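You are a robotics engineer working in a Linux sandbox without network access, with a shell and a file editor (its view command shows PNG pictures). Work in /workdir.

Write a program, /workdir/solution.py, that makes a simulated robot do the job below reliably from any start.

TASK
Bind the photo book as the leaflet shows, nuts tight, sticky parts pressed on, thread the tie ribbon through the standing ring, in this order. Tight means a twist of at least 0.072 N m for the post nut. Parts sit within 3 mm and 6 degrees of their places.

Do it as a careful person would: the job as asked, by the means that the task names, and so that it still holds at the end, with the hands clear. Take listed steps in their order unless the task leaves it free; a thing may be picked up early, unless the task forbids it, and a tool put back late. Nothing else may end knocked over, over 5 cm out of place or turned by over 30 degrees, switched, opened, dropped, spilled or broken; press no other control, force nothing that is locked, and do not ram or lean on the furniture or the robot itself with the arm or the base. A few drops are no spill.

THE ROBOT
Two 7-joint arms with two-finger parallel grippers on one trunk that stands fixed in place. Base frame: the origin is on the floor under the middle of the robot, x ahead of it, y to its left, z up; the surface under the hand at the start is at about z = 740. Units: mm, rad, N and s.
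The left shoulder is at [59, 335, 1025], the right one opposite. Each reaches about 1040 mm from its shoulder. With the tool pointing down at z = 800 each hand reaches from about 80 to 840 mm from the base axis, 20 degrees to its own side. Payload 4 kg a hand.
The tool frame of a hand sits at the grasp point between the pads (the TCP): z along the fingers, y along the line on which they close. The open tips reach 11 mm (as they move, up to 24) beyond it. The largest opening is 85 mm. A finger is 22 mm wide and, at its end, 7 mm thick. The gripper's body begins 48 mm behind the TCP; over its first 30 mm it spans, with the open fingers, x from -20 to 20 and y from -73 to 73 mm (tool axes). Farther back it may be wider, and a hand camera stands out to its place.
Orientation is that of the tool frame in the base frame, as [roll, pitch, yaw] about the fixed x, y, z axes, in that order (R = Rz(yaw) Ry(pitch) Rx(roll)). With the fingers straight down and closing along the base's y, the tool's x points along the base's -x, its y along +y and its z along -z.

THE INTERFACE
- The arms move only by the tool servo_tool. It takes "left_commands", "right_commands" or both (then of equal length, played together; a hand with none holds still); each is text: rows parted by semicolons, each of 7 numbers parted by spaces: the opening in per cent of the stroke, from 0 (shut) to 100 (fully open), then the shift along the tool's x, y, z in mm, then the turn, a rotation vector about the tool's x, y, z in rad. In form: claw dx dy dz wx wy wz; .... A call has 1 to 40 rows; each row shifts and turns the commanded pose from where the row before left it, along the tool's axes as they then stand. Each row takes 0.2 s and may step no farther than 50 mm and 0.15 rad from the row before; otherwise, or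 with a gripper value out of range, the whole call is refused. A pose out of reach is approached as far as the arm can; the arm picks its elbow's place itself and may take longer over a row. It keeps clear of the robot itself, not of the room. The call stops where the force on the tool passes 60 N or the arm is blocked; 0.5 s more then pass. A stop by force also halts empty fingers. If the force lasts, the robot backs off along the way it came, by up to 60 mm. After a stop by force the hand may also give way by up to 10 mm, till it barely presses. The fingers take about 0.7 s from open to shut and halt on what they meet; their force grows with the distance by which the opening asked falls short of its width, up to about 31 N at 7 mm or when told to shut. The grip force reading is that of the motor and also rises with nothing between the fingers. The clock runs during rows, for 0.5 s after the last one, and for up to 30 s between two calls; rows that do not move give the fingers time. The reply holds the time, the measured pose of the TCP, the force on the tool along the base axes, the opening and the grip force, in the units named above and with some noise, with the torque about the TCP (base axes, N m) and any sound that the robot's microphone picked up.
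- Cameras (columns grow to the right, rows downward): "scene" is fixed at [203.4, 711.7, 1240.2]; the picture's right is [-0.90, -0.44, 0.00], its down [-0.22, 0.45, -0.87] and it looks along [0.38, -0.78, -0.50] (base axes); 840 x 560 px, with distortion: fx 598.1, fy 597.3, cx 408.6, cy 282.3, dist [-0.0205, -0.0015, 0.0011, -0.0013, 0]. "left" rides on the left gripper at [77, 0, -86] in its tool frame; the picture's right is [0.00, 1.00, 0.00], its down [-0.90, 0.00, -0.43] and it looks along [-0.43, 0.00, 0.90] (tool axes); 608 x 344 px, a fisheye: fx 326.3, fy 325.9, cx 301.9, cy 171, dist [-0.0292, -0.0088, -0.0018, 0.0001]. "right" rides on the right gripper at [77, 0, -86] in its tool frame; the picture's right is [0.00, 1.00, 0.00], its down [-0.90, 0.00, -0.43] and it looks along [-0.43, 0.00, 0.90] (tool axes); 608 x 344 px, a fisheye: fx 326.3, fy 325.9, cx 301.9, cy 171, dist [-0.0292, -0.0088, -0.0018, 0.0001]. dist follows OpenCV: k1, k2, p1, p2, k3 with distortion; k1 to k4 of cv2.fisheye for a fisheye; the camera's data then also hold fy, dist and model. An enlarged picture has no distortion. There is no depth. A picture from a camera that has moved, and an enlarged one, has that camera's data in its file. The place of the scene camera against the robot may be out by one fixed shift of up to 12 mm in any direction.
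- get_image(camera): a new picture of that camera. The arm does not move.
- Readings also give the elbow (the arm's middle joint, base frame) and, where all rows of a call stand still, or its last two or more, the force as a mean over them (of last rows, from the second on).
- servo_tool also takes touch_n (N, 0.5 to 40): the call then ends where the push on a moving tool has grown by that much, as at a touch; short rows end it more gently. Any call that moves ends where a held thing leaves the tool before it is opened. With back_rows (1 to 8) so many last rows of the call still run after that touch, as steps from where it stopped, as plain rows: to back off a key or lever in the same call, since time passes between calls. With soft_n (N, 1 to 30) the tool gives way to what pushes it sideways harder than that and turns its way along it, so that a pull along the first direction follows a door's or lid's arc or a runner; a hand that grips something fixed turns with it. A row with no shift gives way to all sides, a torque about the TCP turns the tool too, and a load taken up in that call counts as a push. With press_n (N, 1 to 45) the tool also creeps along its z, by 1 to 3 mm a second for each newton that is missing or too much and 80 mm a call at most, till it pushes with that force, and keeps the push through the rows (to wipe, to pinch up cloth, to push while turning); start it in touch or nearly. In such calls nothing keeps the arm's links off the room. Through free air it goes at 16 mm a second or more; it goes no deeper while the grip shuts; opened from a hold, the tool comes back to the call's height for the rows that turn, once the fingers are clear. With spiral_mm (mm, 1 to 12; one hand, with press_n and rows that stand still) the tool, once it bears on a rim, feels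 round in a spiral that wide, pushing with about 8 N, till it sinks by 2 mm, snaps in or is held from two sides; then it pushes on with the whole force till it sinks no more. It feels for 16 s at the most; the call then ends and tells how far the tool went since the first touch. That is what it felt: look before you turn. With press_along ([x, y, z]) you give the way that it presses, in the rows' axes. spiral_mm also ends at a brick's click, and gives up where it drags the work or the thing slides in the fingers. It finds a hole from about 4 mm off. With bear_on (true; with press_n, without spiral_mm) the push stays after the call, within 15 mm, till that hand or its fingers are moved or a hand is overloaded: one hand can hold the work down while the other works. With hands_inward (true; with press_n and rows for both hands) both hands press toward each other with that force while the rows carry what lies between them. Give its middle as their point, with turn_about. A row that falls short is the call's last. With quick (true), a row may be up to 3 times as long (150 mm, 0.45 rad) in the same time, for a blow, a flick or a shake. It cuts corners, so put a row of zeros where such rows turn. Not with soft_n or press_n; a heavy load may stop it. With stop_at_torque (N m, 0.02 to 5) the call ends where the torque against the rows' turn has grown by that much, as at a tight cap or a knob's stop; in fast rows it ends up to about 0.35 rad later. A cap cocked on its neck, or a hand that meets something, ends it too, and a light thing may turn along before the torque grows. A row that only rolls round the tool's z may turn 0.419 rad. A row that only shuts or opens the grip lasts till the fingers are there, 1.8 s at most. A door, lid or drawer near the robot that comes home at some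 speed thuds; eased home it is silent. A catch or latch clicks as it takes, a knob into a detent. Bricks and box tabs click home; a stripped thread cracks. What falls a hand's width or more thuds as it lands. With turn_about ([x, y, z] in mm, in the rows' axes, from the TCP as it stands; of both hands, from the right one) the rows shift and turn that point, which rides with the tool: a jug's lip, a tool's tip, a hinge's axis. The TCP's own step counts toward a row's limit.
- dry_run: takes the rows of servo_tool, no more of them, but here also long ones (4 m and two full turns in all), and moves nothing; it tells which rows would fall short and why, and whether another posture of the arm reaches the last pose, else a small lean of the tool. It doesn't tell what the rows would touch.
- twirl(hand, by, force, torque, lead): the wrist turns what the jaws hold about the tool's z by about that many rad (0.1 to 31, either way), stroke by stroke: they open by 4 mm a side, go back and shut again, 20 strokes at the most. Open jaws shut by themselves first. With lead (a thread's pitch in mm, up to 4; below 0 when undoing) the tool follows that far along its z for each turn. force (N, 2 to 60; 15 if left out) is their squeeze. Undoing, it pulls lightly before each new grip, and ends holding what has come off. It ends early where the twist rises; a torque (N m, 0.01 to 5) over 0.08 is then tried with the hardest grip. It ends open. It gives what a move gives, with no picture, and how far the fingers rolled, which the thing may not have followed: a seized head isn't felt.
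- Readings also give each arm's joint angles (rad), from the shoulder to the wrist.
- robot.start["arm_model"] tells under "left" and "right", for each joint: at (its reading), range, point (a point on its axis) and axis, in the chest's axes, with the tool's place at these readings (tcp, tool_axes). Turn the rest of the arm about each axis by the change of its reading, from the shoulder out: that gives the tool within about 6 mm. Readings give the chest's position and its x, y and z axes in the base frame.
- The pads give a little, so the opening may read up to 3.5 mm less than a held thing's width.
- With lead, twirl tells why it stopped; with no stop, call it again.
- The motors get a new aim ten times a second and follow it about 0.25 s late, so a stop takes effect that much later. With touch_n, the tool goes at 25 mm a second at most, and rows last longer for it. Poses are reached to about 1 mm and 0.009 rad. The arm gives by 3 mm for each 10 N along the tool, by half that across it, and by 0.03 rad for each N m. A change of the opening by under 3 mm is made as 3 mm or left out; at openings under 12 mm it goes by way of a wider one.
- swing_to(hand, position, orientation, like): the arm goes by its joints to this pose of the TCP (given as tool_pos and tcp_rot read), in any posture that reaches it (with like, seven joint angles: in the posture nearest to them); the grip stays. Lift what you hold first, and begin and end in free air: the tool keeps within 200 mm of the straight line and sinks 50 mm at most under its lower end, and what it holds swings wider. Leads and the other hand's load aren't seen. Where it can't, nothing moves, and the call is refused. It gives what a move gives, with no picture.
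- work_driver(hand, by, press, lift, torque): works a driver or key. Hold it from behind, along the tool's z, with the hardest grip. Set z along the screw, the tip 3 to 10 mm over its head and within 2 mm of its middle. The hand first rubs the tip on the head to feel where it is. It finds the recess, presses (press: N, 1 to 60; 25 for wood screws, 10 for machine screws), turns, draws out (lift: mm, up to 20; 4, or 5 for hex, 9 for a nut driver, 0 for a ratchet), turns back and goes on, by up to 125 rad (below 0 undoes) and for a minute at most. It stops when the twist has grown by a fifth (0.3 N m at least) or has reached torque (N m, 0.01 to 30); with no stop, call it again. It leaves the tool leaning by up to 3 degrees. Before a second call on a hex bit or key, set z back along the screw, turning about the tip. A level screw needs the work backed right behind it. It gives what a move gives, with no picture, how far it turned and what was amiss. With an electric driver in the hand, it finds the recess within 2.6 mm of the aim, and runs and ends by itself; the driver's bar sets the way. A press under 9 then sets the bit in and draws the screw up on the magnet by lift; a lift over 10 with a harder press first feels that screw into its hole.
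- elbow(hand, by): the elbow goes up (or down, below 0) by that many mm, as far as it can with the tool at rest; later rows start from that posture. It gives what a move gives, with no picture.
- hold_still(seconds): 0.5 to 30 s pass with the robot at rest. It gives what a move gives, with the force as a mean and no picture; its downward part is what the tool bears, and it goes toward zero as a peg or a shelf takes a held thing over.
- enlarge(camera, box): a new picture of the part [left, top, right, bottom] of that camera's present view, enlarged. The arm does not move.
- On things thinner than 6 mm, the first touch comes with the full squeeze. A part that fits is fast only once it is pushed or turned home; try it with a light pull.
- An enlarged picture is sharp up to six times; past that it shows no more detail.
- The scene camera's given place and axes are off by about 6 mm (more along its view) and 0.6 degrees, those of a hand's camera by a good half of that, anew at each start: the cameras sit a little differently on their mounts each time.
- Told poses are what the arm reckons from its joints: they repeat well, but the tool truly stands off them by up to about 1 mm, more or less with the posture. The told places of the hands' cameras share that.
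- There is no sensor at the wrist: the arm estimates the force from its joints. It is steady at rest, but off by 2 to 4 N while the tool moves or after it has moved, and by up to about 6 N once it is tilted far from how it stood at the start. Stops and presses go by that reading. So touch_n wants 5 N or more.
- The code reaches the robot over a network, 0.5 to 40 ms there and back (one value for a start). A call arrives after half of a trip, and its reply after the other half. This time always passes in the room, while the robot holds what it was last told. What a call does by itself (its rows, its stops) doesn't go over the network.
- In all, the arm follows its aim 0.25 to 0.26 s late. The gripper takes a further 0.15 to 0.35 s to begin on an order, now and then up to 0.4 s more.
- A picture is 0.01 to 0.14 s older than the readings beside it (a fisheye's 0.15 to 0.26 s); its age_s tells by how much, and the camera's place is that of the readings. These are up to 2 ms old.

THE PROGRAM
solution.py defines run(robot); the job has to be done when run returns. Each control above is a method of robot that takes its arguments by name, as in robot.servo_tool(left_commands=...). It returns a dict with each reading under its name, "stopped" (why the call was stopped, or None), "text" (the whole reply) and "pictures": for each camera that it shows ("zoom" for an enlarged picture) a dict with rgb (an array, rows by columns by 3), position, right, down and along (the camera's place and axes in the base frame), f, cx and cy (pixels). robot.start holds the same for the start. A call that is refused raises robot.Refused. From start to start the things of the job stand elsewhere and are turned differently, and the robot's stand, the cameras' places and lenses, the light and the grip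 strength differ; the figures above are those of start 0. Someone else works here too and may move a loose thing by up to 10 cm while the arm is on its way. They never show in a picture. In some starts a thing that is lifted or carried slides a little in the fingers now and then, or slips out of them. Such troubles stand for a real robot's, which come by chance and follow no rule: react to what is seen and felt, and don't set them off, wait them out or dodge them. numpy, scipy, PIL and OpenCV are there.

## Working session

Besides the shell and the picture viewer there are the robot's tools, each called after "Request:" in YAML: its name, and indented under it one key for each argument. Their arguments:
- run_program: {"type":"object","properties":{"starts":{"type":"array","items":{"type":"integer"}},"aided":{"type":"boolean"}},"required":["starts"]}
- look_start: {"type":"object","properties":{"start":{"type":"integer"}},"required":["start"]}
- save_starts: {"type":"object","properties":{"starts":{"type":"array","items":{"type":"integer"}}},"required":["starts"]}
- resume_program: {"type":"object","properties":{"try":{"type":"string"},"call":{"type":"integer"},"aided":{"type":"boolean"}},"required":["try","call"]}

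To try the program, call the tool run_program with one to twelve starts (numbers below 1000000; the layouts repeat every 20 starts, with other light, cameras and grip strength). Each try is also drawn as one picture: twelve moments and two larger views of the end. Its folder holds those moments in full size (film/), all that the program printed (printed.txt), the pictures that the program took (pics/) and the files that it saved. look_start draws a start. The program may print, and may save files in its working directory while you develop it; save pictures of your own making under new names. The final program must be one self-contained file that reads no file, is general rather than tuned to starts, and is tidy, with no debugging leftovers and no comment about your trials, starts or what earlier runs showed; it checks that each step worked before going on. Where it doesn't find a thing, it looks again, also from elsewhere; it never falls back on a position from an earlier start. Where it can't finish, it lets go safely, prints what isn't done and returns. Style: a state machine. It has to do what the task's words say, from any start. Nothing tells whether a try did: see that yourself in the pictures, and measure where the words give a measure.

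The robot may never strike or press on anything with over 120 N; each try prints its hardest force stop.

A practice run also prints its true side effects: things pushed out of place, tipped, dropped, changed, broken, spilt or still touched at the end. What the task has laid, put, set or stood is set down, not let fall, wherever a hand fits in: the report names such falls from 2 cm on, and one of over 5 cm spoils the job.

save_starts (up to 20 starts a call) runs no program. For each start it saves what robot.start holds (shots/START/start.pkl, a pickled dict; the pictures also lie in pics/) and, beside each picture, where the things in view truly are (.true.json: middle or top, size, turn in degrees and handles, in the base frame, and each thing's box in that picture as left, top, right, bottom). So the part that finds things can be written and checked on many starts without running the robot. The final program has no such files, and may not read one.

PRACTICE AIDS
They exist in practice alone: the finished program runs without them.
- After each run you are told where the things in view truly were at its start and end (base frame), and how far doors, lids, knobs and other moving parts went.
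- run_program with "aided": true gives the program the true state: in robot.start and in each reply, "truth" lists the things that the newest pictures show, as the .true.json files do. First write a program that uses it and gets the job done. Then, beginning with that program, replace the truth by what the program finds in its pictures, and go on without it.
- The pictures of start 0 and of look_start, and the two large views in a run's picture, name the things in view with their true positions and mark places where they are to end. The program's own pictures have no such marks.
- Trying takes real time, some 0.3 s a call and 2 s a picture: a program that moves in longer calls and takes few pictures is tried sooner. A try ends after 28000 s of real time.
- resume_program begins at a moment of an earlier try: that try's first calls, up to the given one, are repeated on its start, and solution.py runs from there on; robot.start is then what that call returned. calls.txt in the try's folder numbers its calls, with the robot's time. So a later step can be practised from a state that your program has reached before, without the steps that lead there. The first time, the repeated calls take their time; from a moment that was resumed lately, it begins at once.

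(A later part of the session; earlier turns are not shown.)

```bash
cd /workdir; cat src/e_hand.py
```

```text
# ---------------------------------------------------------------- handling the parts

HOVER = 35.0
SLANT = math.atan2(0.90, 0.43)
LEANS = np.radians([0, 8, -8, 14, -14, 20, -20, 25, -25])
STEEPEST_LEAN = math.radians(65)
HOOP_WIDTH = 18.0
SWING_SAG = 55.0


class Sighting(NamedTuple):
    """A part, its measured pose, and the views that show it."""

    part: Part
    pose: np.ndarray
    views: list


class Grip(NamedTuple):
    """The tool's pose in a part's frame, the width that the jaws meet there, and the room they leave.

    A grip with a drawback is used only where that spares as much hindrance.
    """

    pose: np.ndarray
    width: float
    play: float = 14.0
    drawback: float = 0.0


def upending_grip(pose, height, closing, width, side=1):
    """A grip from above on a tilted thing, from which a lean about the closing line stands it up."""
    down = -unit(UP - closing * (UP @ closing))
    toward_top = np.cross(closing, down)
    slant = toward_top @ pose[:3, 2]
    way = np.sign(slant) if abs(slant) > 0.25 else side
    tips = apply(pose, (0, 0, height)) + 7 * slant * toward_top + (4 + 2 * abs(slant)) * down
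    tool = pose_of(np.c_[way * toward_top, way * closing, down], tips) @ shift(0, 0, -tip_reach(width))
    return Grip(inverse(pose) @ tool, width, 10)


def upending_grips(part, pose):
    """The ways to take a nut or the ring, however it lies."""
    width = part.holds[0].width
    if part is RING:
        ways = [(pose[:3, 1], width)] if abs(pose[2, 1]) < 0.45 else []
        ways += [(pose[:3, 0], HOOP_WIDTH)] if abs(pose[2, 0]) < 0.45 else []
        return [upending_grip(pose, HOOP_HEIGHT, closing, across, side)
                for closing, across in ways or [(pose[:3, 1], width)] for side in (1, -1)]
    if abs(pose[2, 2]) < 0.97:
        return [upending_grip(pose, NUT_HEIGHT / 2, unit(np.cross(UP, pose[:3, 2])), width)]
    grips = [upending_grip(pose, NUT_HEIGHT / 2, closing, width) for closing in around(24)]
    return [Grip(grip.pose @ shift(aside, 0, -higher), width, grip.play, 0.04 * abs(aside) + 0.1 * higher)
            for grip in grips for aside in (0, 5, -5) for higher in (0, 4)]


def hindrances(sighting, grips, missed):
    """For each grip, how much stands in the way of the fingers; below 1 means next to nothing."""
    if len(sighting.views) < 2:
        return np.zeros(len(grips))
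    part, pose, views = sighting
    points = brinks(views, place(pose), part.radius + 20, np.arange(pose[2, 3] - 12, pose[2, 3] + 50))
    points = points[apply(inverse(pose), points)[:, 2] > 1.2] if tilt(pose) < 0.6 else points
    scores = []
    for grip in grips:
        tips = pose @ grip.pose @ shift(0, 0, tip_reach(grip.width))
        x, y, z = apply(inverse(tips), points).T
        outer = (grip.width + grip.play) / 2 + 7.5 + 0.55 * np.maximum(-z - 12, 0)
        beside = np.maximum(abs(x) - 11, abs(y) - outer)[(z < -1) & (abs(y) > grip.width / 2 + 2.5)]
        sides = grip.width / 2 + np.array([4, 8, 12])
        soles = apply(tips, lattice(span(9, 3), np.r_[-sides, sides]))
        covered = min(1 - view.share(WOOD, soles) - view.share(GREY, soles) for view in views)
        tried = sum(gap(place(tool), place(tips)) < 10 and abs(tool[:3, 1] @ tips[:3, 1]) > 0.88 for tool in missed)
        scores.append((np.sum(beside < 0) + 0.05 * np.sum(beside < 5)) / 25 + 2 * covered + 3 * tried + grip.drawback)
    return np.array(scores)


class Hand(Arm):
    """An arm that measures parts from close by, takes them and puts them down."""

    def __init__(self, link, side):
        super().__init__(link, side)
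        self.part = self.hold = self.source = self.overview = None
        self.held_width, self.missed = 0.0, []

    def look_round(self, point, radius):
        """Views of a point from three sides."""
        return [self.watch(point, radius, max(225, 2.8 * radius), self.sign * yaw, SLANT) for yaw in np.radians([220, 10, 115])]

    def look_down(self, point, radius, distance=200):
        return self.watch(point, radius, distance, self.sign * math.pi / 2)

    def inspect(self, part, guess, thorough=False):
        """Measures a part that seems to lie at a pose; None if it is not there."""
        if part.body is None:
            view = self.look_down(part.middle(guess), part.radius)
            guess = nearest_spot(part, view, guess)
            if guess is None:
                return None
            pose, share = fit_edges([view], part.edges, guess, LYING_AT_ANY_HEIGHT, (4, 2, 1, 1))
            if share > 0.87 and on_rack(pose) and not thorough:
                return Sighting(part, pose, [view])
        views = self.look_round(part.middle(guess), part.radius + 25)
        pose = part.measure(part, views, guess)
        return None if pose is None else Sighting(part, pose, views)

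    def suits(self, *poses):
        return all(self.chain.reach(pose) <= EASY_REACH + 5 and self.can_work(pose) for pose in poses)

    def level_grip(self, sighting, hold, goal, yaws):
        """A grip that takes a part to a goal, leaning no more than the reach asks for, or None."""
        x, y, z = hold.point
        for lean, yaw in itertools.product(LEANS, yaws):
            lowest = z if on_rack(sighting.pose) else 11 * abs(math.sin(lean)) - 1
            grip = pinch((x, y, max(z, lowest)), hold.yaw + yaw, hold.width, lean)
            if self.suits(sighting.pose @ grip, goal @ grip):
                return Grip(grip, hold.width)
        return None

    def shallow_grip(self, sighting, hold, goal, yaws):
        """A grip for a part that leaves the finger tips no room to lean in, or None."""
        for yaw in yaws:
            tool = self.eased(goal @ pinch(hold.point, hold.yaw + yaw, hold.width), place(goal))
            grip = inverse(goal) @ raised(tool, 8 * math.sin(math.pi - tilt(tool)))
            if self.can_work(sighting.pose @ grip) and self.can_work(tool):
                return Grip(grip, hold.width)
        return None

    def take(self, sighting, grip):
        """Closes the jaws on a part, if it still lies where it was seen, and lifts it."""
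        part, pose, _ = sighting
        self.opening = grip.width + grip.play
        self.travel(pose @ grip.pose @ shift(0, 0, -HOVER))
        self.wait()
        pose = confirm(part, self.look(part.middle(pose), part.radius + 5), pose)
        if pose is None:
            raise Trouble(f"the {part.name} has moved")
        target = pose @ grip.pose
        self.missed.append(target)
        if not self.go(target @ shift(0, 0, 6 - HOVER), target, pace=3, touch_n=7):
            if np.linalg.norm(place(self.pose) - place(target)) > 2:
                raise Trouble(f"the fingers meet something beside the {part.name}")
            self.go(self.pose @ shift(0, 0, -0.5))
        self.jaws(grip.width - part.squeeze)
        if not -min(3, 0.5 * grip.width) < self.width - grip.width < 1.8:
            raise Trouble(f"the jaws have not closed on the {part.name}")
        self.part, self.hold, self.source, self.held_width = part, inverse(self.pose) @ pose, self.pose, self.width
        self.missed.clear()
        self.move(raised(self.pose, HOVER), pace=8)
        self.check_hold()

    def holds(self):
        return self.part is not None and abs(self.width - self.held_width) < min(1.5, 0.5 * self.held_width)

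    def check_hold(self):
        if not self.holds():
            raise Trouble(f"the {self.part.name} has slipped from the fingers")

    def aim_for(self, goal):
        """The tool pose that brings the held part to a pose."""
        return goal @ inverse(self.hold)

    def carry(self, target):
        """Takes the held part to a tool pose, no higher than it has to go."""
        height = max(self.pose[2, 3], target[2, 3])
        if np.linalg.norm(rotation_between(self.pose, target)) < 0.6:
            self.move(self.overhead(self.pose, height), self.overhead(target, height), target, pace=20)
        else:
            self.travel(target, height + SWING_SAG)
        self.wait()
        self.check_hold()

    def regauge(self, view=None):
        """Measures how the part sits between the fingers now."""
        part, guess = self.part, self.pose @ self.hold
        view = view or self.look(apply(guess, (0, 0, part.thickness)), part.radius)
        slid = clearest([view], part.edges, variations(guess, x=span(6, 0.5)))
        fits = [fit_edges([view], part.edges, start, BETWEEN_PADS, (2, 1, 1)) for start in (guess, slid)]
        pose, share = fits[1] if fits[1][1] > fits[0][1] + 0.15 else fits[0]
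        if share < 0.45:
            raise Trouble(f"the {part.name} has shifted in the fingers")
        self.hold = inverse(self.pose) @ pose

    def approach(self, target, heights):
        """Comes down over a pose in steps, each of which improves the aim."""
        for height in heights:
            self.move(raised(target, height), pace=10)

    def lower(self, target, force=6):
        """Goes down slowly, and tells whether it got there without touching anything."""
        return self.go(target, pace=1, touch_n=force)

    def withdraw(self):
        self.move(raised(self.pose, 20), self.overhead(self.pose, self.pose[2, 3] + HOVER + 10, UTMOST_REACH), pace=10)

    def release(self, by=10):
        self.jaws(max(self.width + by, 16))
        self.part = None
        self.withdraw()

    def set_down(self, target):
        """Lowers the held part until it bears, near a tool pose, and lets go."""
        self.carry(raised(target, 20))
        self.move(raised(target, 5), pace=5)
        self.lower(raised(target, -4), 5)
        self.release()

    def stand_up(self, spot):
        """Sets the held nut or ring down on its foot."""
        targets = [self.aim_for(spot @ turn(0, 0, yaw)) for yaw in span(math.pi, math.pi / 6)[1:]]
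        for target in sorted(targets, key=lambda pose: (0.2 * pose[:3, 0] + pose[:3, 2]) @ spot[:3, 0]):
            excess = np.linalg.norm(lean_of(target)) - STEEPEST_LEAN
            if excess > 0:
                target = raised(swung(target, self.part.middle(spot), excess * unit(lean_of(target))), 3)
            if self.suits(target):
                return self.set_down(target)
        raise Trouble(f"the {self.side} arm cannot stand the {self.part.name} up")

    def push(self, force):
        """Comes down on what lies just below, and presses on it without dragging it along."""
        self.wait(3)
        idle = self.reading("force")[2]
        if self.lower(raised(self.pose, -14), 5):
            raise Trouble("there is nothing to press on")
        spot = place(self.pose)
        inward = unit((self.chain.shoulder - spot) * (1, 1, 0))
        steps = []
        while len(steps) < 14 and self.reading("force")[2] - idle < force:
            steps.append(self.pose[:3, :3].T @ ((spot - place(self.pose)) * (0.7, 0.7, 0) + 0.6 * inward - 2.5 * UP))
            if self.play([[*steps[-1], 0, 0, 0]] + [[0] * 6] * 2)["stopped"]:
                raise Trouble("the press was stopped")
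        self.wait(10)
        pressed = self.reading("force")[2] - idle > 0.8 * force
        self.play([[*-step, 0, 0, 0] for step in reversed(steps)] + [[0] * 6])
        self.forget_aim()
        if not pressed:
            raise Trouble("the press has not built up")

    def press(self, point, yaw, force=22):
        """Presses on a point with the shut finger tips."""
        target = self.eased(pinch(point, yaw, 0), point, 0.3)
        self.opening = 0
        self.travel(raised(target, HOVER))
        self.approach(target, (8, 6, 4.5))
        self.push(force)
        self.withdraw()

    def let_go(self):
        """Puts back what the hand holds, opens it and takes it up out of the way."""
        if self.holds():
            self.go(raised(self.pose, HOVER), pace=8)
            self.set_down(self.source)
        else:
            self.part = None
            self.jaws(min(self.width, self.opening) + 8)
            self.go(raised(self.pose, HOVER), pace=8)
```

```bash
cd /workdir; cat src/f_job.py
```

```text
# ---------------------------------------------------------------- the job

SHEETS = [sheet for leaf in PAGES for sheet in (leaf, SPACER)] + [FRONT_COVER]
FLOORS = np.cumsum([BACK_COVER.thickness] + [sheet.thickness for sheet in SHEETS])
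STACK_TOP = FLOORS[-1]
THREAD_PITCH = 0.8
NUT_TORQUE = 0.1
ATTEMPTS = 6
BOTH_WAYS = (0, math.pi)

GREEN_TAG_SEAT = shift(45.5, 0, -1.35)
HEART_SEAT = shift(-11, 0, 3)
WHITE_TAG_SEAT = shift(45, 0, 3)
RING_SEAT = shift(34, 0, 4.5)

COVER_SPOT = shift(-35, -110, JIG_FLOOR)
RING_SPOT = shift(42, -103, JIG_FLOOR)
NUT_SPOTS = [shift(80, -128, JIG_FLOOR), shift(80, -82, JIG_FLOOR)]


class State(enum.Enum):
    FIND_JIG = "finding the jig"
    CALIBRATE = "measuring the cameras"
    PARK_COVER = "laying out the back cover"
    PARK_RING = "laying out the standing ring"
    PARK_NUT = "laying out the nuts"
    GREEN_TAG = "laying the green tag in the jig"
    BACK_COVER = "laying the back cover in the jig"
    PRESS_COVER = "pressing the back cover on the green tag"
    SHEET = "stacking the pages, the spacers and the front cover"
    SQUARE = "squaring the stack"
    SET_NUT = "setting the nuts on the posts"
    TIGHTEN_NUT = "tightening the nuts"
    HEART = "sticking on the heart"
    WHITE_TAG = "sticking on the white tag"
    RING = "sticking on the standing ring"
    RIBBON = "threading the ribbon"
    DONE = "done"
    GIVEN_UP = "given up"


def offset(goal, pose):
    """How far a pose is off its goal: sideways, in height, in heading and in tilt (degrees)."""
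    miss = inverse(goal) @ pose
    return np.array([gap(place(miss), (0, 0)), abs(miss[2, 3]), *np.degrees([abs(heading(miss)), tilt(miss)])])


class Job:
    """The steps of the leaflet. Each state's method checks its work and returns the next state."""

    def __init__(self, robot):
        link = Link(robot)
        self.left, self.right = self.hands = Hand(link, "left"), Hand(link, "right")
        self.active = None
        self.jig = self.cover = self.front = self.ring = self.home = None
        self.nuts = [None] * len(POSTS)
        self.books, self.left_at, self.emptied, self.faults = {}, {}, [], []
        self.laid = self.tight = self.failures = 0
        self.nut_height = POST_TOP

    # ------------------------------------------------------------ finding and taking

    def rest(self, hand):
        y = hand.sign * 335 if self.jig is None else self.jig[1, 3] + hand.sign * 380
        hand.travel(level(390, y, 940, hand.sign * QUARTER) @ FINGERS_DOWN)

    def use(self, hand):
        """Hands the table over to one arm."""
        if self.active is not hand:
            self.rest(self.left if hand is self.right else self.right)
            self.active = hand
        return hand

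    def nearer_hand(self, point):
        return min(self.hands, key=lambda hand: gap(hand.chain.shoulder, point))

    def board(self, hand):
        """The middle of the board on a hand's side of the jig."""
        return apply(self.jig, (-244 * hand.sign, -83, 756.5 - JIG_HEIGHT))

    def is_loose(self, part, pose):
        """Whether a thing at a pose is not the other kit's, not the ribbon and not one that is known."""
        x, y, _ = local = apply(inverse(self.jig), place(pose))
        if part.tint is BRASS:
            known = [place(thing) for thing in (*self.nuts, self.ring) if thing is not None] + list(apply(self.jig, POSTS))
            return not (y > 70 and (x > 250 or abs(x) < 60)) and all(gap(spot, place(pose)) > 13 for spot in known)
        return not (y > 70 and x > 250) and (part is not SPACER or gap(local, POSTS.mean(0)) > 6)

    def spots(self, part, view):
        """Where a wide view shows a part, on the boards and the table or on the book."""
        top = JIG_HEIGHT + FLOORS[min(self.laid, len(SHEETS))]

        def over_book(pose):
            return (abs(apply(inverse(self.jig), view.on_plane(view.project(place(pose)), top))[:2]) < (80, 45)).all()

        found = [pose for pose in part.spot(part, view, RACK - 2) if not over_book(pose)]
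        if self.failures and view.shows(place(self.jig)):
            found += [pose for pose in part.spot(part, view, top) if over_book(pose)]
        return sorted((pose for pose in found if self.is_loose(part, pose)), key=lambda pose: gap(place(pose), place(self.jig)))

    def guesses(self, hand, part):
        """Where a part may be: where it was left or seen before, and then what ever wider looking about shows."""
        if part in self.left_at:
            yield self.left_at.pop(part)
        if hand.overview is not None and part.body is None and not self.failures:
            yield from [pose for pose in self.spots(part, hand.overview)
                        if all(gap(place(pose), spot) > 15 for spot in self.emptied)][:1]
        for out, ahead, yaw in ((25, 0, 90), (-150, 20, 90), (0, 25, 0), (100, -50, 135), (100, 60, 45),
                                (-230, 0, 45), (-100, -130, 90), (-100, 130, 135)):
            try:
                view = hand.watch(self.board(hand) + (ahead, hand.sign * out, 0), 210, 370, hand.sign * math.radians(yaw))
            except OutOfSight:
                continue
            hand.overview = view if out == 25 else hand.overview
            yield from self.spots(part, view)[:3]

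    def find(self, hand, part):
        self.use(hand)
        refuted = []
        for guess in self.guesses(hand, part):
            if sum(gap(place(guess), spot) < 10 for spot in refuted) > 1:
                continue
            try:
                sighting = hand.inspect(part, guess, self.failures > 0)
            except OutOfSight:
                sighting = None
            if sighting is not None:
                return sighting
            refuted.append(place(guess))
        raise Trouble(f"the {part.name} is not to be seen")

    def pick_up(self, hand, part, goal, yaws, known=None):
        """Takes a flat part by its first hold. If that is barred, the part is first put back by another."""
        make_grip = hand.shallow_grip if part is HEART else hand.level_grip
        for _ in range(3):
            sighting = self.find(hand, part) if known is None else Sighting(part, known, [])
            if len(sighting.views) == 1:
                self.home = sighting.pose
                self.emptied.append(place(self.home))
            home = self.jig @ COVER_SPOT if self.home is None else self.home
            usual = make_grip(sighting, part.holds[0], goal, yaws)
            others = [make_grip(sighting, hold, home, BOTH_WAYS) for hold in part.holds[1:] if len(sighting.views) > 1]
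            grips = [usual] * (usual is not None) + [grip._replace(drawback=0.8) for grip in others if grip is not None]
            if not grips:
                raise Trouble(f"the {part.name} lies out of reach")
            grip = grips[hindrances(sighting, grips, hand.missed).argmin()]
            self.left_at[part] = sighting.pose
            hand.take(sighting, grip)
            if grip is usual:
                return
            hand.set_down(hand.aim_for(home))
            self.left_at[part] = home
        raise Trouble(f"the {part.name} cannot be taken as it has to be")

    def stands_at(self, pose, spot):
        return pose is not None and tilt(pose) < 0.2 and np.linalg.norm(place(pose) - place(self.jig @ spot)) < 9

    def upend(self, part, spot, needed_now):
        """Takes a nut or the ring as it lies, stands it on the jig's base, and returns its pose.

        One that stands wedged in on the bare board stays there until it is needed.
        """
        hand = self.right
        sighting = self.find(hand, part)
        if self.stands_at(sighting.pose, spot):
            return levelled(sighting.pose)
        grips = upending_grips(part, sighting.pose)
        scores = hindrances(sighting, grips, hand.missed)
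        if not needed_now and sighting.pose[2, 3] < BOARD + 2 and tilt(sighting.pose) < 0.2 and scores.min() > 1:
            return sighting.pose
        scores += [0.05 * (sighting.pose @ grip.pose)[:3, 0] @ self.jig[:3, 0] for grip in grips]
        grip = next((grips[k] for k in scores.argsort() if hand.suits(sighting.pose @ grips[k].pose)), None)
        if grip is None:
            raise Trouble(f"the {part.name} lies out of reach")
        self.left_at[part] = sighting.pose
        hand.take(sighting, grip)
        hand.stand_up(self.jig @ spot)
        self.left_at[part] = self.jig @ spot
        sighting = hand.inspect(part, self.jig @ spot)
        if sighting is None or not self.stands_at(sighting.pose, spot):
            raise Trouble(f"the {part.name} does not stand")
        return levelled(sighting.pose)

    # ------------------------------------------------------------ laying and checking

    def measure_jig(self, hand):
        view = hand.look_down(place(self.jig @ JIG_BASE), 150, 300)
        pose = clearest([view], JIG_EDGES, variations(self.jig, x=span(12, 1.5), y=span(12, 1.5), yaw=span(0.06, 0.015)), 1.5)
        pose, _ = fit_edges([view], JIG_EDGES, pose, LYING, (3, 2))
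        pose, share = fit_edges([view], JIG_EDGES, pose, leeway(2, 2, 1, 0, 0, 1), (1.5, 1.5))
        if share < 0.6:
            raise Trouble("the jig does not show clearly")
        self.jig = level(*place(pose)[:2], JIG_HEIGHT, heading(pose))

    def measure_laid(self, hand, part, goal):
        """The pose of a flat part that should lie at a goal, or None if it does not show there."""
        view = hand.look_down(apply(goal, (0, 0, part.thickness)), part.radius + 5)
        guess = clearest([view], part.edges, variations(goal, x=span(4, 1), y=span(4, 1), yaw=span(0.1, 0.025)), 0.7)
        pose, share = fit_edges([view], part.edges, guess, leeway(3, 3, 2, 2, 2, 3), (2, 1, 1, 1))
        return pose if share > 0.5 and (part not in (BACK_COVER, *SHEETS) or shows_sheet(part, view, pose)) else None

    def in_place(self, hand, part, goal, limits):
        """The pose of a flat part if it lies at a goal within limits, or else None."""
        pose = self.measure_laid(self.use(hand), part, goal)
        if pose is not None and (offset(goal, pose) > limits).any():
            self.left_at[part] = pose
            return None
        return pose

    def lay(self, hand, part, goal, limits, put):
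        """Has a flat part put at a goal, unless a try before has left it there, and returns its pose."""
        pose = self.in_place(hand, part, goal, limits) if self.failures else None
        if pose is None:
            put(self.use(hand), part, goal)
            pose = self.in_place(hand, part, goal, limits)
        if pose is None:
            raise Trouble(f"the {part.name} does not lie in its place")
        return pose

    def book(self, hand):
        """The back cover's pose as one hand measures it."""
        if hand.side not in self.books:
            cover = self.measure_laid(self.use(hand), BACK_COVER, self.jig)
            if cover is None:
                raise Trouble("the back cover does not show in the jig")
            self.books[hand.side] = levelled(cover)
        return self.books[hand.side]

    def onto_posts(self, hand, seat, posts, floor, depth):
        """Lowers the held part over posts; tells how far it went down on them."""
        for _ in range(3):
            beside = self.book(hand) @ shift(28, 0, POST_TOP + 6) @ seat
            hand.carry(hand.eased(hand.aim_for(beside), place(beside), reach=UTMOST_REACH - 5))
            view = hand.look(apply(self.book(hand), posts.mean(0) + (14, 0, POST_TOP + 3)), 48)
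            hand.regauge(view)
            book = measure_posts(view, self.book(hand), posts, floor + 1)
            if book is None:
                raise Trouble("the posts do not show")
            over = raised(book, POST_TOP) @ seat
            target = hand.eased(hand.aim_for(over), place(over), reach=UTMOST_REACH)
            hand.approach(target, (6, 4.5, 3, 1.5))
            hand.lower(raised(target, -depth), 5)
            hand.check_hold()
            sunk = target[2, 3] - hand.pose[2, 3] + JIG_HEIGHT - book[2, 3]
            if sunk > 1.4:
                self.books[hand.side] = book
                return sunk
            hand.move(raised(target, 6), pace=5)
        raise Trouble(f"the {hand.part.name} does not go onto the posts")

    def put_aside(self, hand, part, goal):
        self.pick_up(hand, part, goal, BOTH_WAYS)
        hand.set_down(hand.aim_for(goal))

    def put_in_recess(self, hand, part, goal):
        self.pick_up(hand, part, goal, BOTH_WAYS)
        hand.carry(hand.aim_for(raised(goal, 16)))
        hand.regauge()
        target = hand.aim_for(goal)
        hand.approach(target, (14, 10, 7, 4))
        hand.lower(raised(target, 0.2))
        hand.go(*(hand.aim_for(goal @ shift(0, way, 0)) for way in (0.8, 0.8, -0.8, -0.8, 0)), pace=1)
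        hand.release(6)

    def put_between_guides(self, hand, part, goal):
        self.pick_up(hand, part, goal, BOTH_WAYS[::-1], None if self.failures else self.cover)
        hand.carry(hand.aim_for(raised(goal, 20)))
        hand.regauge()
        target = hand.aim_for(goal)
        hand.approach(target, (18, 16, 14, 12))
        if not hand.lower(raised(target, 2.5), 8) and hand.pose[2, 3] > target[2, 3] + 4:
            raise Trouble("the back cover does not go between the guides")
        hand.release(12)

    def put_on_posts(self, hand, part, goal):
        floor, seat = FLOORS[self.laid], shift(POSTS[0, 0] - part.holes, 0, 0)
        self.pick_up(hand, part, raised(goal, POST_TOP + 6 - floor), BOTH_WAYS[::-1] if part.holes else BOTH_WAYS)
        self.onto_posts(hand, seat, POSTS, floor, 5)
        lowest = 12 + 12 * math.sin(math.pi - tilt(hand.pose))
        hand.go(hand.aim_for(raised(self.book(hand), max(floor + 3, lowest)) @ seat), pace=3, touch_n=8)
        hand.release(8)

    def put_on_cover(self, hand, part, goal):
        self.pick_up(hand, part, goal, BOTH_WAYS)
        hand.carry(hand.eased(hand.aim_for(raised(goal, 16)), place(goal)))
        if part is not HEART:
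            hand.regauge()
        target = hand.eased(hand.aim_for(goal), place(goal))
        hand.approach(target, (10, 7, 5, 3))
        hand.check_hold()
        hand.lower(raised(target, 0.5), 5)
        hand.release(6)

    def stick_on(self, part, seat, glue):
        """Lays a flat sticky part on the front cover and presses on it above its glue."""
        hand, goal = self.right, self.front_cover() @ seat
        pose = self.lay(hand, part, goal, (2.2, 2, 4.5, 5), self.put_on_cover)
        hand.press(apply(pose, (*glue, part.thickness)), heading(goal))
        if self.in_place(hand, part, goal, (3, 2, 6, 5)) is None:
            self.faults.append(f"the {part.name} has shifted under the press")

    def front_cover(self):
        """The front cover's pose as the right hand measures it."""
        if self.front is None:
            hand = self.use(self.right)
            pose = self.in_place(hand, FRONT_COVER, raised(self.book(hand), FLOORS[-2]), (5, 2.5, 5, 3))
            if pose is None:
                raise Trouble("the front cover does not show on the book")
            self.front = levelled(pose)
        return self.front

    def nut_on_post(self, hand, post):
        """Whether a nut shows on a post; its height there is noted."""
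        guess = raised(post, STACK_TOP + 2)
        pose = upright_nut(hand.look_round(NUT.middle(guess), NUT.radius + 10), guess)
        if pose is not None:
            self.nut_height, self.nuts[self.tight] = pose[2, 3] - post[2, 3], pose
        return pose is not None

    # ------------------------------------------------------------ the states

    def find_jig(self):
        hand = self.use(self.left)
        for x, y, yaw in ((540, 10, 90), (480, -20, 45), (620, -20, 0), (540, 90, 0), (540, -90, 60)):
            view = hand.watch(np.array([x, y, JIG_HEIGHT + JIG_FLOOR]), 260, 450, math.radians(yaw))
            hand.grey = table_grey([view])
            self.jig = spot_jig(view)
            if self.jig is not None:
                self.right.wall = self.jig[1, 3] - 600
                return State.CALIBRATE
        raise Trouble("the jig is not to be seen")

    def calibrate(self):
        for hand in self.hands:
            self.use(hand)
            middle = self.board(hand)
            views = [hand.watch(middle, 170, distance, hand.sign * math.radians(yaw + 15 * self.failures), math.radians(slope))
                     for yaw, slope, distance in ((0, 65, 330), (45, 80, 260), (90, 65, 260), (90, 90, 330), (135, 70, 260), (180, 80, 260))]
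            hand.grey = table_grey(views)
            calibrate(hand, views, middle)
        self.measure_jig(self.right)
        return State.PARK_COVER

    def park_cover(self):
        self.cover = self.lay(self.right, BACK_COVER, self.jig @ COVER_SPOT, (6, 3, 8, 5), self.put_aside)
        return State.PARK_RING

    def park_ring(self):
        self.ring = self.upend(RING, RING_SPOT, False)
        return State.PARK_NUT

    def park_nut(self):
        slot = sum(nut is not None for nut in self.nuts)
        self.nuts[slot] = self.upend(NUT, NUT_SPOTS[slot], False)
        return State.PARK_NUT if slot + 1 < len(POSTS) else State.GREEN_TAG

    def green_tag(self):
        self.measure_jig(self.use(self.right))
        self.right.overview = None
        self.lay(self.right, GREEN_TAG, self.jig @ GREEN_TAG_SEAT, (2.3, 2, 3.5, 3), self.put_in_recess)
        return State.BACK_COVER

    def back_cover(self):
        self.measure_jig(self.use(self.right))
        self.left_at.setdefault(BACK_COVER, self.cover)
        self.lay(self.right, BACK_COVER, self.jig, (2, 3.5, 2, 4), self.put_between_guides)
        return State.PRESS_COVER

    def press_cover(self):
        hand = self.use(self.right)
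        hand.press(apply(self.jig, (30, 0, BACK_COVER.thickness)), heading(self.jig), 25)
        self.book(self.right)
        self.book(self.left)
        return State.SHEET

    def sheet(self):
        part = SHEETS[self.laid]
        hand = self.right if part is SPACER else self.left
        goal = self.book(hand) @ shift(POSTS[0, 0] - part.holes, 0, FLOORS[self.laid])
        self.lay(hand, part, goal, (2.5, 2.5, 4.5, 4), self.put_on_posts)
        self.laid += 1
        return State.SHEET if self.laid < len(SHEETS) else State.SQUARE

    def square(self):
        hand = self.use(self.nearer_hand(place(self.jig)))
        book = self.book(hand)
        grips = (book @ pinch((24, 0, 11), yaw, 58, lean) for lean in LEANS for yaw in BOTH_WAYS[::-hand.sign])
        target = next((grip for grip in grips if hand.suits(grip)), None)
        if target is None:
            raise Trouble("the stack is out of reach")
        hand.opening = 74
        hand.travel(raised(target, HOVER))
        hand.approach(target, (HOVER - 2, HOVER - 4, HOVER - 6))
        if not hand.go(target, pace=3, touch_n=9):
            raise Trouble("the fingers do not pass the stack")
        hand.jaws(54)
        hand.release(14)
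        if self.in_place(hand, FRONT_COVER, raised(book, FLOORS[-2]), (2, 2.5, 2.5, 3)) is None:
            raise Trouble("the stack is not square")
        return State.SET_NUT if self.tight < len(POSTS) else State.HEART

    def set_nut(self):
        slot = self.tight
        hand = self.nearer_hand(apply(self.jig, POSTS[slot]))
        if self.failures and self.nut_on_post(self.use(hand), self.book(hand) @ shift(*POSTS[slot])):
            return State.TIGHTEN_NUT
        pose, self.nuts[slot] = self.nuts[slot], None
        if not self.stands_at(pose, NUT_SPOTS[slot]):
            if pose is not None:
                self.left_at[NUT] = pose
            pose = self.upend(NUT, NUT_SPOTS[slot], True)
        self.left_at[NUT] = level(*place(pose)[:2], JIG_HEIGHT + JIG_FLOOR, heading(self.jig))
        hold = NUT.holds[0]
        grip = Grip(pinch(hold.point, math.pi if hand is self.left else 0, hold.width), hold.width, 10)
        self.use(hand).take(Sighting(NUT, self.left_at[NUT], []), grip)
        self.nut_height = POST_TOP - self.onto_posts(hand, shift(*POSTS[slot]), POSTS[slot:], STACK_TOP, 6)
        return State.TIGHTEN_NUT

    def tighten_nut(self):
        hand, width = self.active, NUT.holds[0].width
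        post = levelled(self.book(hand) @ shift(*POSTS[self.tight]))
        hand.part = None
        for _ in range(9):
            if hand.width > width + 2:
                hand.opening = width + 8
                far = np.linalg.norm(place(hand.pose) - place(post)) > 75
                yaw = hand.sign * QUARTER if far else heading(hand.pose @ inverse(FINGERS_DOWN))
                tips = apply(post, (0, 0, max(self.nut_height, STACK_TOP) + 2.5))
                target = hand.eased(pinch(tips, yaw, width), tips, reach=UTMOST_REACH)
                if far:
                    hand.travel(raised(target, HOVER))
                hand.go(target, pace=2, touch_n=9)
            reply = hand.link.call("twirl", hand=hand.side, by=7.5, lead=THREAD_PITCH, torque=NUT_TORQUE)
            hand.forget_aim()
            self.nut_height -= THREAD_PITCH * reply["fingers rolled"] / (2 * math.pi)
            tight = "torque asked for" in (reply["stopped"] or "")
            if tight:
                break
        hand.opening = width + 8
        hand.withdraw()
        if not self.nut_on_post(hand, post):
            if self.failures:
                return State.SET_NUT
            raise Trouble("the nut does not show on its post")
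        if not tight or self.nut_height > STACK_TOP + 1.5:
            raise Trouble("the nut is not tight")
        self.tight += 1
        return State.SET_NUT if self.tight < len(POSTS) else State.HEART

    def heart(self):
        self.stick_on(HEART, HEART_SEAT, (0, 2))
        return State.WHITE_TAG

    def white_tag(self):
        self.stick_on(WHITE_TAG, WHITE_TAG_SEAT, (-13, 0))
        return State.RING

    def ring_on(self):
        hand, goal = self.use(self.right), self.front_cover() @ RING_SEAT
        pose, self.ring = self.ring, None
        if not self.stands_at(pose, RING_SPOT):
            if pose is not None:
                self.left_at[RING] = pose
            pose = self.upend(RING, RING_SPOT, True)
        self.left_at[RING] = level(*place(pose), heading(goal) + wrap(heading(pose) - heading(goal), math.pi))
        sighting = Sighting(RING, self.left_at[RING], [])
        grip = hand.shallow_grip(sighting, RING.holds[0], goal, BOTH_WAYS)
        if grip is None:
            raise Trouble("the standing ring lies out of reach")
        hand.take(sighting, grip)
        target = hand.eased(hand.aim_for(goal), place(goal))
        hand.carry(raised(target, 16))
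        hand.approach(target, (10, 7, 5, 3))
        hand.check_hold()
        hand.push(22)
        self.left_at[RING] = goal
        hand.release(14)
        sighting = hand.inspect(RING, goal)
        if sighting is None:
            raise Trouble("the standing ring does not show in its place")
        pose = level(*place(sighting.pose)[:2], goal[2, 3], heading(goal) + wrap(heading(sighting.pose) - heading(goal), math.pi))
        if (offset(goal, pose) > (2.6, 2, 5.5, 5)).any():
            raise Trouble("the standing ring has stuck beside its place")
        self.ring = pose
        return State.RIBBON

    def ribbon(self):
        hoop = self.ring @ level(0, 0, HOOP_HEIGHT, -QUARTER)
        giver = self.use(self.nearer_hand(place(hoop)))
        taker = self.left if giver is self.right else self.right
        threading = Threading(giver, taker, self.jig, hoop)
        outlet, drawn = threading.check() if self.failures else (None, False)
        if outlet is None:
            try:
                lean = threading.hand_over(*threading.insert(threading.fetch(self.failures)))
            except Trouble:
                threading.break_off()
                self.rest(taker)
                raise
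            threading.draw(self.use(taker), threading.taking, (lean, lean / 2, 0, 0))
            self.use(giver)
        elif not drawn:
            threading.draw_on(outlet)
        if not drawn and not threading.check()[1]:
            raise Trouble("the ribbon does not run well through the standing ring")
        return State.DONE

    # ------------------------------------------------------------ the machine

    def step(self, state):
        """Works one state, and after a trouble tries it again a few times."""
        methods = {State.FIND_JIG: self.find_jig, State.CALIBRATE: self.calibrate, State.PARK_COVER: self.park_cover,
                   State.PARK_RING: self.park_ring, State.PARK_NUT: self.park_nut, State.GREEN_TAG: self.green_tag,
                   State.BACK_COVER: self.back_cover, State.PRESS_COVER: self.press_cover, State.SHEET: self.sheet,
                   State.SQUARE: self.square, State.SET_NUT: self.set_nut, State.TIGHTEN_NUT: self.tighten_nut,
                   State.HEART: self.heart, State.WHITE_TAG: self.white_tag, State.RING: self.ring_on,
                   State.RIBBON: self.ribbon}
        try:
            following = methods[state]()
        except Trouble as trouble:
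            print(f"While {state.value}: {trouble}.")
            self.failures += 1
            self.recover()
            return state if self.failures < ATTEMPTS else State.GIVEN_UP
        self.failures, self.home = 0, None
        self.left_at.clear()
        return following

    def recover(self):
        try:
            self.active.let_go()
        except Trouble as trouble:
            print(f"While letting go: {trouble}.")

    def finish(self):
        for hand in self.hands:
            try:
                hand.opening = FULL_OPENING
                self.rest(hand)
            except Trouble as trouble:
                print(f"While clearing the hands: {trouble}.")


def run(robot):
    job, state = Job(robot), State.FIND_JIG
    while state not in (State.DONE, State.GIVEN_UP):
        last, state = state, job.step(state)
    job.finish()
    if state is State.GIVEN_UP:
        steps = list(State)
        job.faults += [step.value for step in steps[steps.index(last):steps.index(State.DONE)]]
    if job.faults:
        print("Not done as asked:", "; ".join(job.faults))
    else:
        print("The photo book is bound and the ribbon is threaded.")
```

```bash
cd /workdir; cat src/e_ribbon.py
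```

```text
# ---------------------------------------------------------------- the ribbon

RIBBON = Tint((-0.3, 0.06), (-9.0, -0.3))
FREE_ENDS = (21.0, 23.5, 19.0, 22.0, 25.0, 20.0)
PAD_HALF_WIDTH = 11.0
BASE_TOP = JIG_HEIGHT + JIG_FLOOR
RAMP_LENGTH = 35.0
PINCHING_FORCE = 16.0
PINCHING_LEANS = np.radians(np.arange(0, 25))
GIVING_LEANS = np.radians(np.arange(-16, 11))
LEAN_BETWEEN_HANDS = math.radians(42)
GRIPPER_HULL = np.concatenate([lattice((-deep, deep), (-wide, wide), z) for deep, wide, z in ((11, 15, 24), (11, 40, -20), (20, 58, -50))])


def corner_at(point, lean):
    """The tool pose with the front corner of the shut pads at a point, and the camera on the -x side."""
    return pinch(point, 0, 0, lean) @ shift(PAD_HALF_WIDTH, 0, 0)


def off_base(jig, points):
    """How far points lie outside the outline of the jig's base."""
    return (abs(apply(inverse(jig @ JIG_BASE), points)[..., :2]) - np.array(JIG_SIZE) / 2).max(-1)


def ribbon_grips(view, jig, free_length):
    """Where a ribbon that lies on the table, or runs up onto the jig's base, can be pinched.

    Returns the places near an end, with x pointing to it, each with a measure of how much more of
    the ribbon lies in the fingers' way; and the places on any straight stretch.
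    """
    grid = grid_on(level(*view.middle[:2], TABLE), 1.1 * view.radius, 0.7)
    grid[..., 2] += (BASE_TOP - TABLE) * np.clip(1 - off_base(jig, grid) / RAMP_LENGTH, 0, 1) ** 2
    points = grid[view.sample(grid, solid(view, RIBBON, 1, 1.5)) > 0.5]
    if len(points) < 100:
        return [], []
    tree = spatial.cKDTree(points)
    steps = tree.sparse_distance_matrix(tree, 1.7).tocsr()
    paths = csgraph.dijkstra(steps, indices=range(0, len(points), 4), limit=free_length + 14)

    def grip_at(point, way):
        on_base = off_base(jig, point) < -3
        grip = level(*point[:2], BASE_TOP if on_base else TABLE, math.atan2(way[1], way[0]))
        soles = apply(grip, lattice(np.arange(-22.5, 3, 3), span(15, 5)))
        bare = sum(view.share(tint, soles) for tint in (GREY, WOOD, RIBBON)) > 0.6
        return [grip] if bare and (on_base or off_base(jig, soles).min() > 1.5) else []

    def grip_near_end(path):
        for first, middle, last in ((free_length - 6, free_length, free_length + 12), (5, 13, 13)):
            before, known, behind = (points[abs(path - length) < 1.5] for length in (first, middle, last))
            if min(map(len, (before, known, behind))) >= 10 and np.ptp(behind, axis=0).max() < 9:
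                way = unit((before.mean(0) - behind.mean(0)) * (1, 1, 0))
                return grip_at(known.mean(0) - (free_length - middle) * way, way)
        return []

    ends, stretches = [], []
    lopsided = np.array([np.linalg.norm(point - points[path < 10].mean(0)) for point, path in zip(points[::4], paths)])
    for index in np.argsort(-lopsided):
        point, path = points[4 * index], paths[index]
        close = points[path < 10]
        beyond = 3 * point - 2 * close.mean(0)
        if lopsided[index] < 0.5 and 100 < len(close) < 240 and index % 3 == 0:
            way = np.linalg.svd(close - close.mean(0), full_matrices=False)[2][0]
            stretches += grip_at(point, way * np.sign(-way @ jig[:3, 1]))
        elif lopsided[index] > 3.8 and 45 < len(close) < 130 and view.shows(beyond) and gap(beyond, view.middle) < 1.1 * view.radius:
            for grip in grip_near_end(path):
                x, y, _ = apply(inverse(grip), points).T
                strays = np.sum((abs(x + PAD_HALF_WIDTH) < PAD_HALF_WIDTH) & (abs(abs(y) - 10) < 3.5)) / 50
                if all(gap(place(grip), place(end)) > 10 for end, _ in ends):
                    ends.append((grip, strays))
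    return ends, stretches


def on_ribbon(views, frame, points):
    """Those of the points of a frame that lie on the ribbon in all views."""
    for view in views:
        pixels_per_mm = view.focus / np.linalg.norm(view.middle - view.eye)
        mask = cv2.dilate(view.mask(RIBBON), disc(1.6 * pixels_per_mm))
        points = points[ndimage.map_coordinates(mask, view.project(apply(frame, points)).T[::-1], order=0) > 0.5]
    return points


class Threading:
    """One hand pushes the ribbon's end through the hoop from behind, and the other draws it on.

    Places near the hoop are given in its frame, whose x points to the robot. The taker leans back
    so far that its camera looks through the hoop.
    """

    def __init__(self, giver, taker, jig, hoop):
        self.giver, self.taker, self.jig, self.hoop = giver, taker, jig, hoop
        self.yard = jig @ level(0, 110, TABLE - JIG_HEIGHT, -QUARTER)
        self.spare_place = self.yard
        self.leans = [lean for lean in GIVING_LEANS if giver.chain.reach(self.giving((-30, 0, 10), lean)) < UTMOST_REACH]
        if not self.leans:
            raise Trouble("the standing ring is out of reach")
        self.behind = giver.overhead(self.giving((-48, 0, 12), self.nearest_lean(0.0)), 0, UTMOST_REACH)
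        self.aside = self.taking((60, -taker.sign * 190, 55))

    def nearest_lean(self, wanted):
        return min(self.leans, key=lambda lean: abs(lean - wanted))

    def giving(self, point, lean):
        return self.hoop @ corner_at(point, lean)

    def taking(self, point, lean=math.radians(45)):
        return self.hoop @ pinch(point, math.pi, 0, -lean)

    def corner(self):
        return apply(inverse(self.hoop) @ self.giver.pose, (-PAD_HALF_WIDTH, 0, tip_reach(0)))

    def pinching(self, grip):
        """The giver's most upright pose for a grip behind the book, or None. Upright it holds best."""
        poses = (grip @ corner_at((0, 0, 0), lean) for lean in PINCHING_LEANS)
        pose = next((pose for pose in poses if self.giver.chain.reach(raised(pose, 30)) < UTMOST_REACH - 1), None)
        if pose is None or abs(heading(inverse(self.yard) @ grip)) > 2.2:
            return None
        x, y, _ = apply(inverse(self.jig) @ pose, GRIPPER_HULL).T
        return pose if abs(x).max() < 105 and y.min() > 36 and self.giver.can_work(pose) else None

    def pinch_up(self, target):
        giver = self.giver
        giver.opening = 15
        giver.travel(raised(target, 30))
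        giver.approach(target, (20, 16))
        if not giver.go(raised(target, 4), pace=3, touch_n=7) or giver.lower(raised(target, -8), 5):
            raise Trouble("the fingers do not come down beside the ribbon")
        giver.wait(4, press_n=PINCHING_FORCE)
        giver.opening = 0
        giver.wait(8, press_n=PINCHING_FORCE)
        giver.forget_aim()
        giver.go(raised(target, 30), pace=6)

    def lay_down(self, target):
        giver = self.giver
        giver.move(giver.overhead(target, giver.pose[2, 3], UTMOST_REACH), raised(target, 16), pace=10)
        giver.go(raised(target, 4), pace=4, touch_n=7)
        giver.release(16)

    def stir(self, stretches, count):
        """Drags a stretch of the ribbon to where it has more room, so that an end trails after it."""
        local = inverse(self.yard)
        for grip in sorted(stretches, key=lambda pose: gap(place(local @ pose), (45 - 30 * (count % 3), 0)))[:40]:
            x, y, _ = place(local @ grip)
            goals = (self.yard @ shift(x + way * math.copysign(1, -x), -math.copysign(20, y), 0) for way in (50, 35, 20))
            target, goal = self.pinching(grip), next((pose for pose in map(self.pinching, goals) if pose is not None), None)
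            if target is not None and goal is not None:
                self.pinch_up(target)
                return self.lay_down(goal)

    def pinch_end(self, count):
        """Looks for an end of the ribbon and pinches it up. Tells whether there was one to try."""
        giver = self.giver
        ahead, yaw = ((-10, 180), (-10, 165), (-45, 195))[count % 3]
        view = giver.watch(apply(self.yard, (ahead, 0, 0)), 100, 250, giver.sign * math.radians(yaw))
        ends, stretches = ribbon_grips(view, self.jig, FREE_ENDS[count % len(FREE_ENDS)])
        choices = [(inverse(self.yard) @ end, self.pinching(end), strays) for end, strays in ends]
        choices = [(strays + abs(heading(end)) - 4 * tilt(target) - 0.003 * end[0, 3], end[1, 3], target)
                   for end, target, strays in choices if target is not None]
        if not choices:
            self.stir(stretches, count)
            return False
        _, side, target = min(choices, key=lambda choice: choice[0])
        self.spare_place = self.yard @ shift(10, math.copysign(40, side), 0)
        self.pinch_up(target)
        return True

    def survey(self, sides):
        """The points of the ribbon's free end, as the taker sees it from several sides."""
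        taker, corner, views = self.taker, self.corner(), []
        for aside in sides:
            taker.move(self.taking((45, -taker.sign * aside, 40)))
            taker.wait()
            views.append(taker.look(apply(self.hoop, corner + (14, 0, 0)), 34))
        cone = lattice(np.arange(3, 42, 0.5), span(16, 0.5), np.arange(-28, 26, 0.5))
        cone = cone[(abs(cone[:, 1]) < 3 + 0.5 * cone[:, 0]) & (cone[:, 2] > -2 - 1.8 * cone[:, 0]) & (cone[:, 2] < 10 + cone[:, 0])]
        return on_ribbon(views, self.hoop, corner + cone)

    def free_end(self):
        """The root and the tip of the end that stands out from the giver's fingers, or None."""
        points = self.survey((130, 45, -50))
        lengths = np.linalg.norm(points - self.corner(), axis=1)
        if len(points) < 200 or lengths.min() > 11 or not 17 < np.percentile(lengths, 98) < 36:
            return None
        return points[points[:, 0] < points[:, 0].min() + 3].mean(0), points[lengths > np.percentile(lengths, 98) - 2].mean(0)

    def fetch(self, first):
        """Brings an end of the ribbon to behind the hoop; a pinch may well miss it."""
        giver, taker = self.giver, self.taker
        taker.opening = 0
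        taker.travel(self.aside)
        for count in range(first, first + 7):
            if self.pinch_end(count):
                giver.move(giver.overhead(giver.pose, self.behind[2, 3], UTMOST_REACH), self.behind, pace=12)
                end = self.free_end()
                if end is not None:
                    return end
                self.break_off()
        raise Trouble("no end of the ribbon can be got hold of")

    def push_through(self, root, tip, height):
        """Levels the free end, leads its tip into the hoop at a height, and brings the fingers up to the hoop."""
        giver, tool = self.giver, inverse(self.hoop) @ self.giver.pose
        lean = self.nearest_lean(math.asin(-tool[0, 2]) + math.asin(unit(tip - root)[2]))
        root, tip = apply(corner_at((0, 0, 0), lean) @ inverse(tool), (root, tip))
        lowest = -5.5 - 2 * PAD_HALF_WIDTH * min(lean, 0)
        ahead = np.array([-6 - tip[0], -tip[1], max(height - tip[2], lowest)])
        home = np.array([-3.2 - (6 + root[2]) * max(lean, 0), -root[1], max(2.5 - root[2], lowest)])
        for back, pace in ((6, 6), (0, 2)):
            giver.move(giver.overhead(self.giving(ahead - (back, 0, 0), lean), 0, UTMOST_REACH + 4), pace=pace)
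        if not giver.go(self.giving(ahead + (min(8, home[0] - ahead[0]), 0, 0), lean), self.giving(home, lean), pace=2, touch_n=6):
            raise Trouble("the fingers meet something behind the standing ring")
        return lean

    def insert(self, end):
        """Pushes the free end through the hoop. Tells the giver's lean and where the end shows."""
        for height in (0, 2.5, -2.5):
            lean = self.push_through(*end, height)
            points = self.survey((-50, 130, 45))
            through = points[(points[:, 0] > 10) & (points[:, 0] < 15)]
            if len(through) > 30 and abs(through[:, 1].mean()) < 7 and through[:, 2].mean() < 8:
                return lean, through.mean(0)
            self.giver.move(self.giving(self.corner() - (20, 0, 0), lean), self.behind, pace=5)
            end = self.free_end()
            if end is None:
                break
        raise Trouble("the ribbon's end has not come through the standing ring")

    def hand_over(self, lean, end):
        giver, taker = self.giver, self.taker
        lean = max(lean, 0) + LEAN_BETWEEN_HANDS
        tips = np.array([2.5 + PAD_HALF_WIDTH * math.cos(lean), np.clip(end[1], -3, 3), np.clip(end[2] - 5, -2.3, 3)])
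        taker.opening = 22
        taker.move(self.taking(tips + (30, 0, 6), lean), pace=20)
        taker.move(self.taking(tips + (14, 0, 1), lean), pace=5)
        if not taker.go(self.taking(tips, lean), pace=2, touch_n=7):
            raise Trouble("the fingers meet something before the standing ring")
        taker.jaws(0)
        if taker.width > 1.2:
            raise Trouble("the fingers have shut on the standing ring")
        giver.jaws(18)
        giver.wait(3)
        giver.move(shift(*(-8 * self.hoop[:3, 0] + 12 * UP)) @ giver.pose, giver.overhead(giver.pose), pace=10)
        return lean

    def draw(self, hand, posing, leans):
        """Draws about half of the ribbon through, and lays its end down on the jig's base."""
        way = (45, 0, 3), (90, 0, 0), (128, 0, -15), (122, 0, BASE_TOP - self.hoop[2, 3] + 5)
        first, *others = map(posing, way, leans)
        hand.move(first, pace=4)
        hand.move(*others, pace=6)
        hand.release(16)

    def draw_on(self, outlet):
        """Takes an end that lies through the hoop, where it stands out over the ring's foot, and draws it on."""
        giver = self.giver
        target = self.giving((2 * PAD_HALF_WIDTH + 12.5, outlet[1], 0.8 - HOOP_HEIGHT), 0)
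        giver.opening = 14
        giver.travel(raised(target, HOVER))
        giver.approach(target, (20, 12, 8, 6))
        if not giver.lower(target, 5):
            giver.go(raised(giver.pose, 0.4))
        giver.jaws(0)
        self.draw(giver, self.giving, (0, 0.2, 0.35, 0.35))

    def check(self):
        """Where the ribbon comes out of the hoop, or None, and whether it has been drawn well through."""
        giver, hoop = self.giver, self.hoop
        views = [giver.watch(apply(hoop, (20, 0, -15)), 65, 230, giver.sign * yaw, math.radians(55)) for yaw in (0.1, 1.0)]
        inlet, outlet = (on_ribbon(views, hoop, lattice(x + span(2.5, 0.5), span(8, 0.5), np.arange(-14, -5, 0.5))) for x in (-17, 17))
        hanging = on_ribbon(views, hoop, lattice(48 + span(6, 1), span(30, 1), np.arange(-84, 0)))
        return (outlet.mean(0), len(hanging) > 20) if min(len(inlet), len(outlet)) > 20 else (None, False)

    def break_off(self):
        """Takes the taker away from the hoop, and has the giver lay down what it may hold behind it."""
        giver, taker = self.giver, self.taker
        if gap(place(taker.pose), place(self.hoop)) < 45:
            taker.jaws(22)
            taker.go(shift(*(35 * self.hoop[:3, 0] + 25 * UP)) @ taker.pose, pace=8)
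        taker.opening = 0
        taker.move(taker.overhead(taker.pose, self.aside[2, 3]), self.aside)
        if giver.opening == 0 and giver.pose[2, 3] > self.hoop[2, 3] and self.corner()[0] < 0:
            giver.go(shift(*(-20 * self.hoop[:3, 0])) @ giver.pose, self.behind, pace=5)
            self.lay_down(next(pose for pose in map(self.pinching, (self.spare_place, self.yard)) if pose is not None))
```

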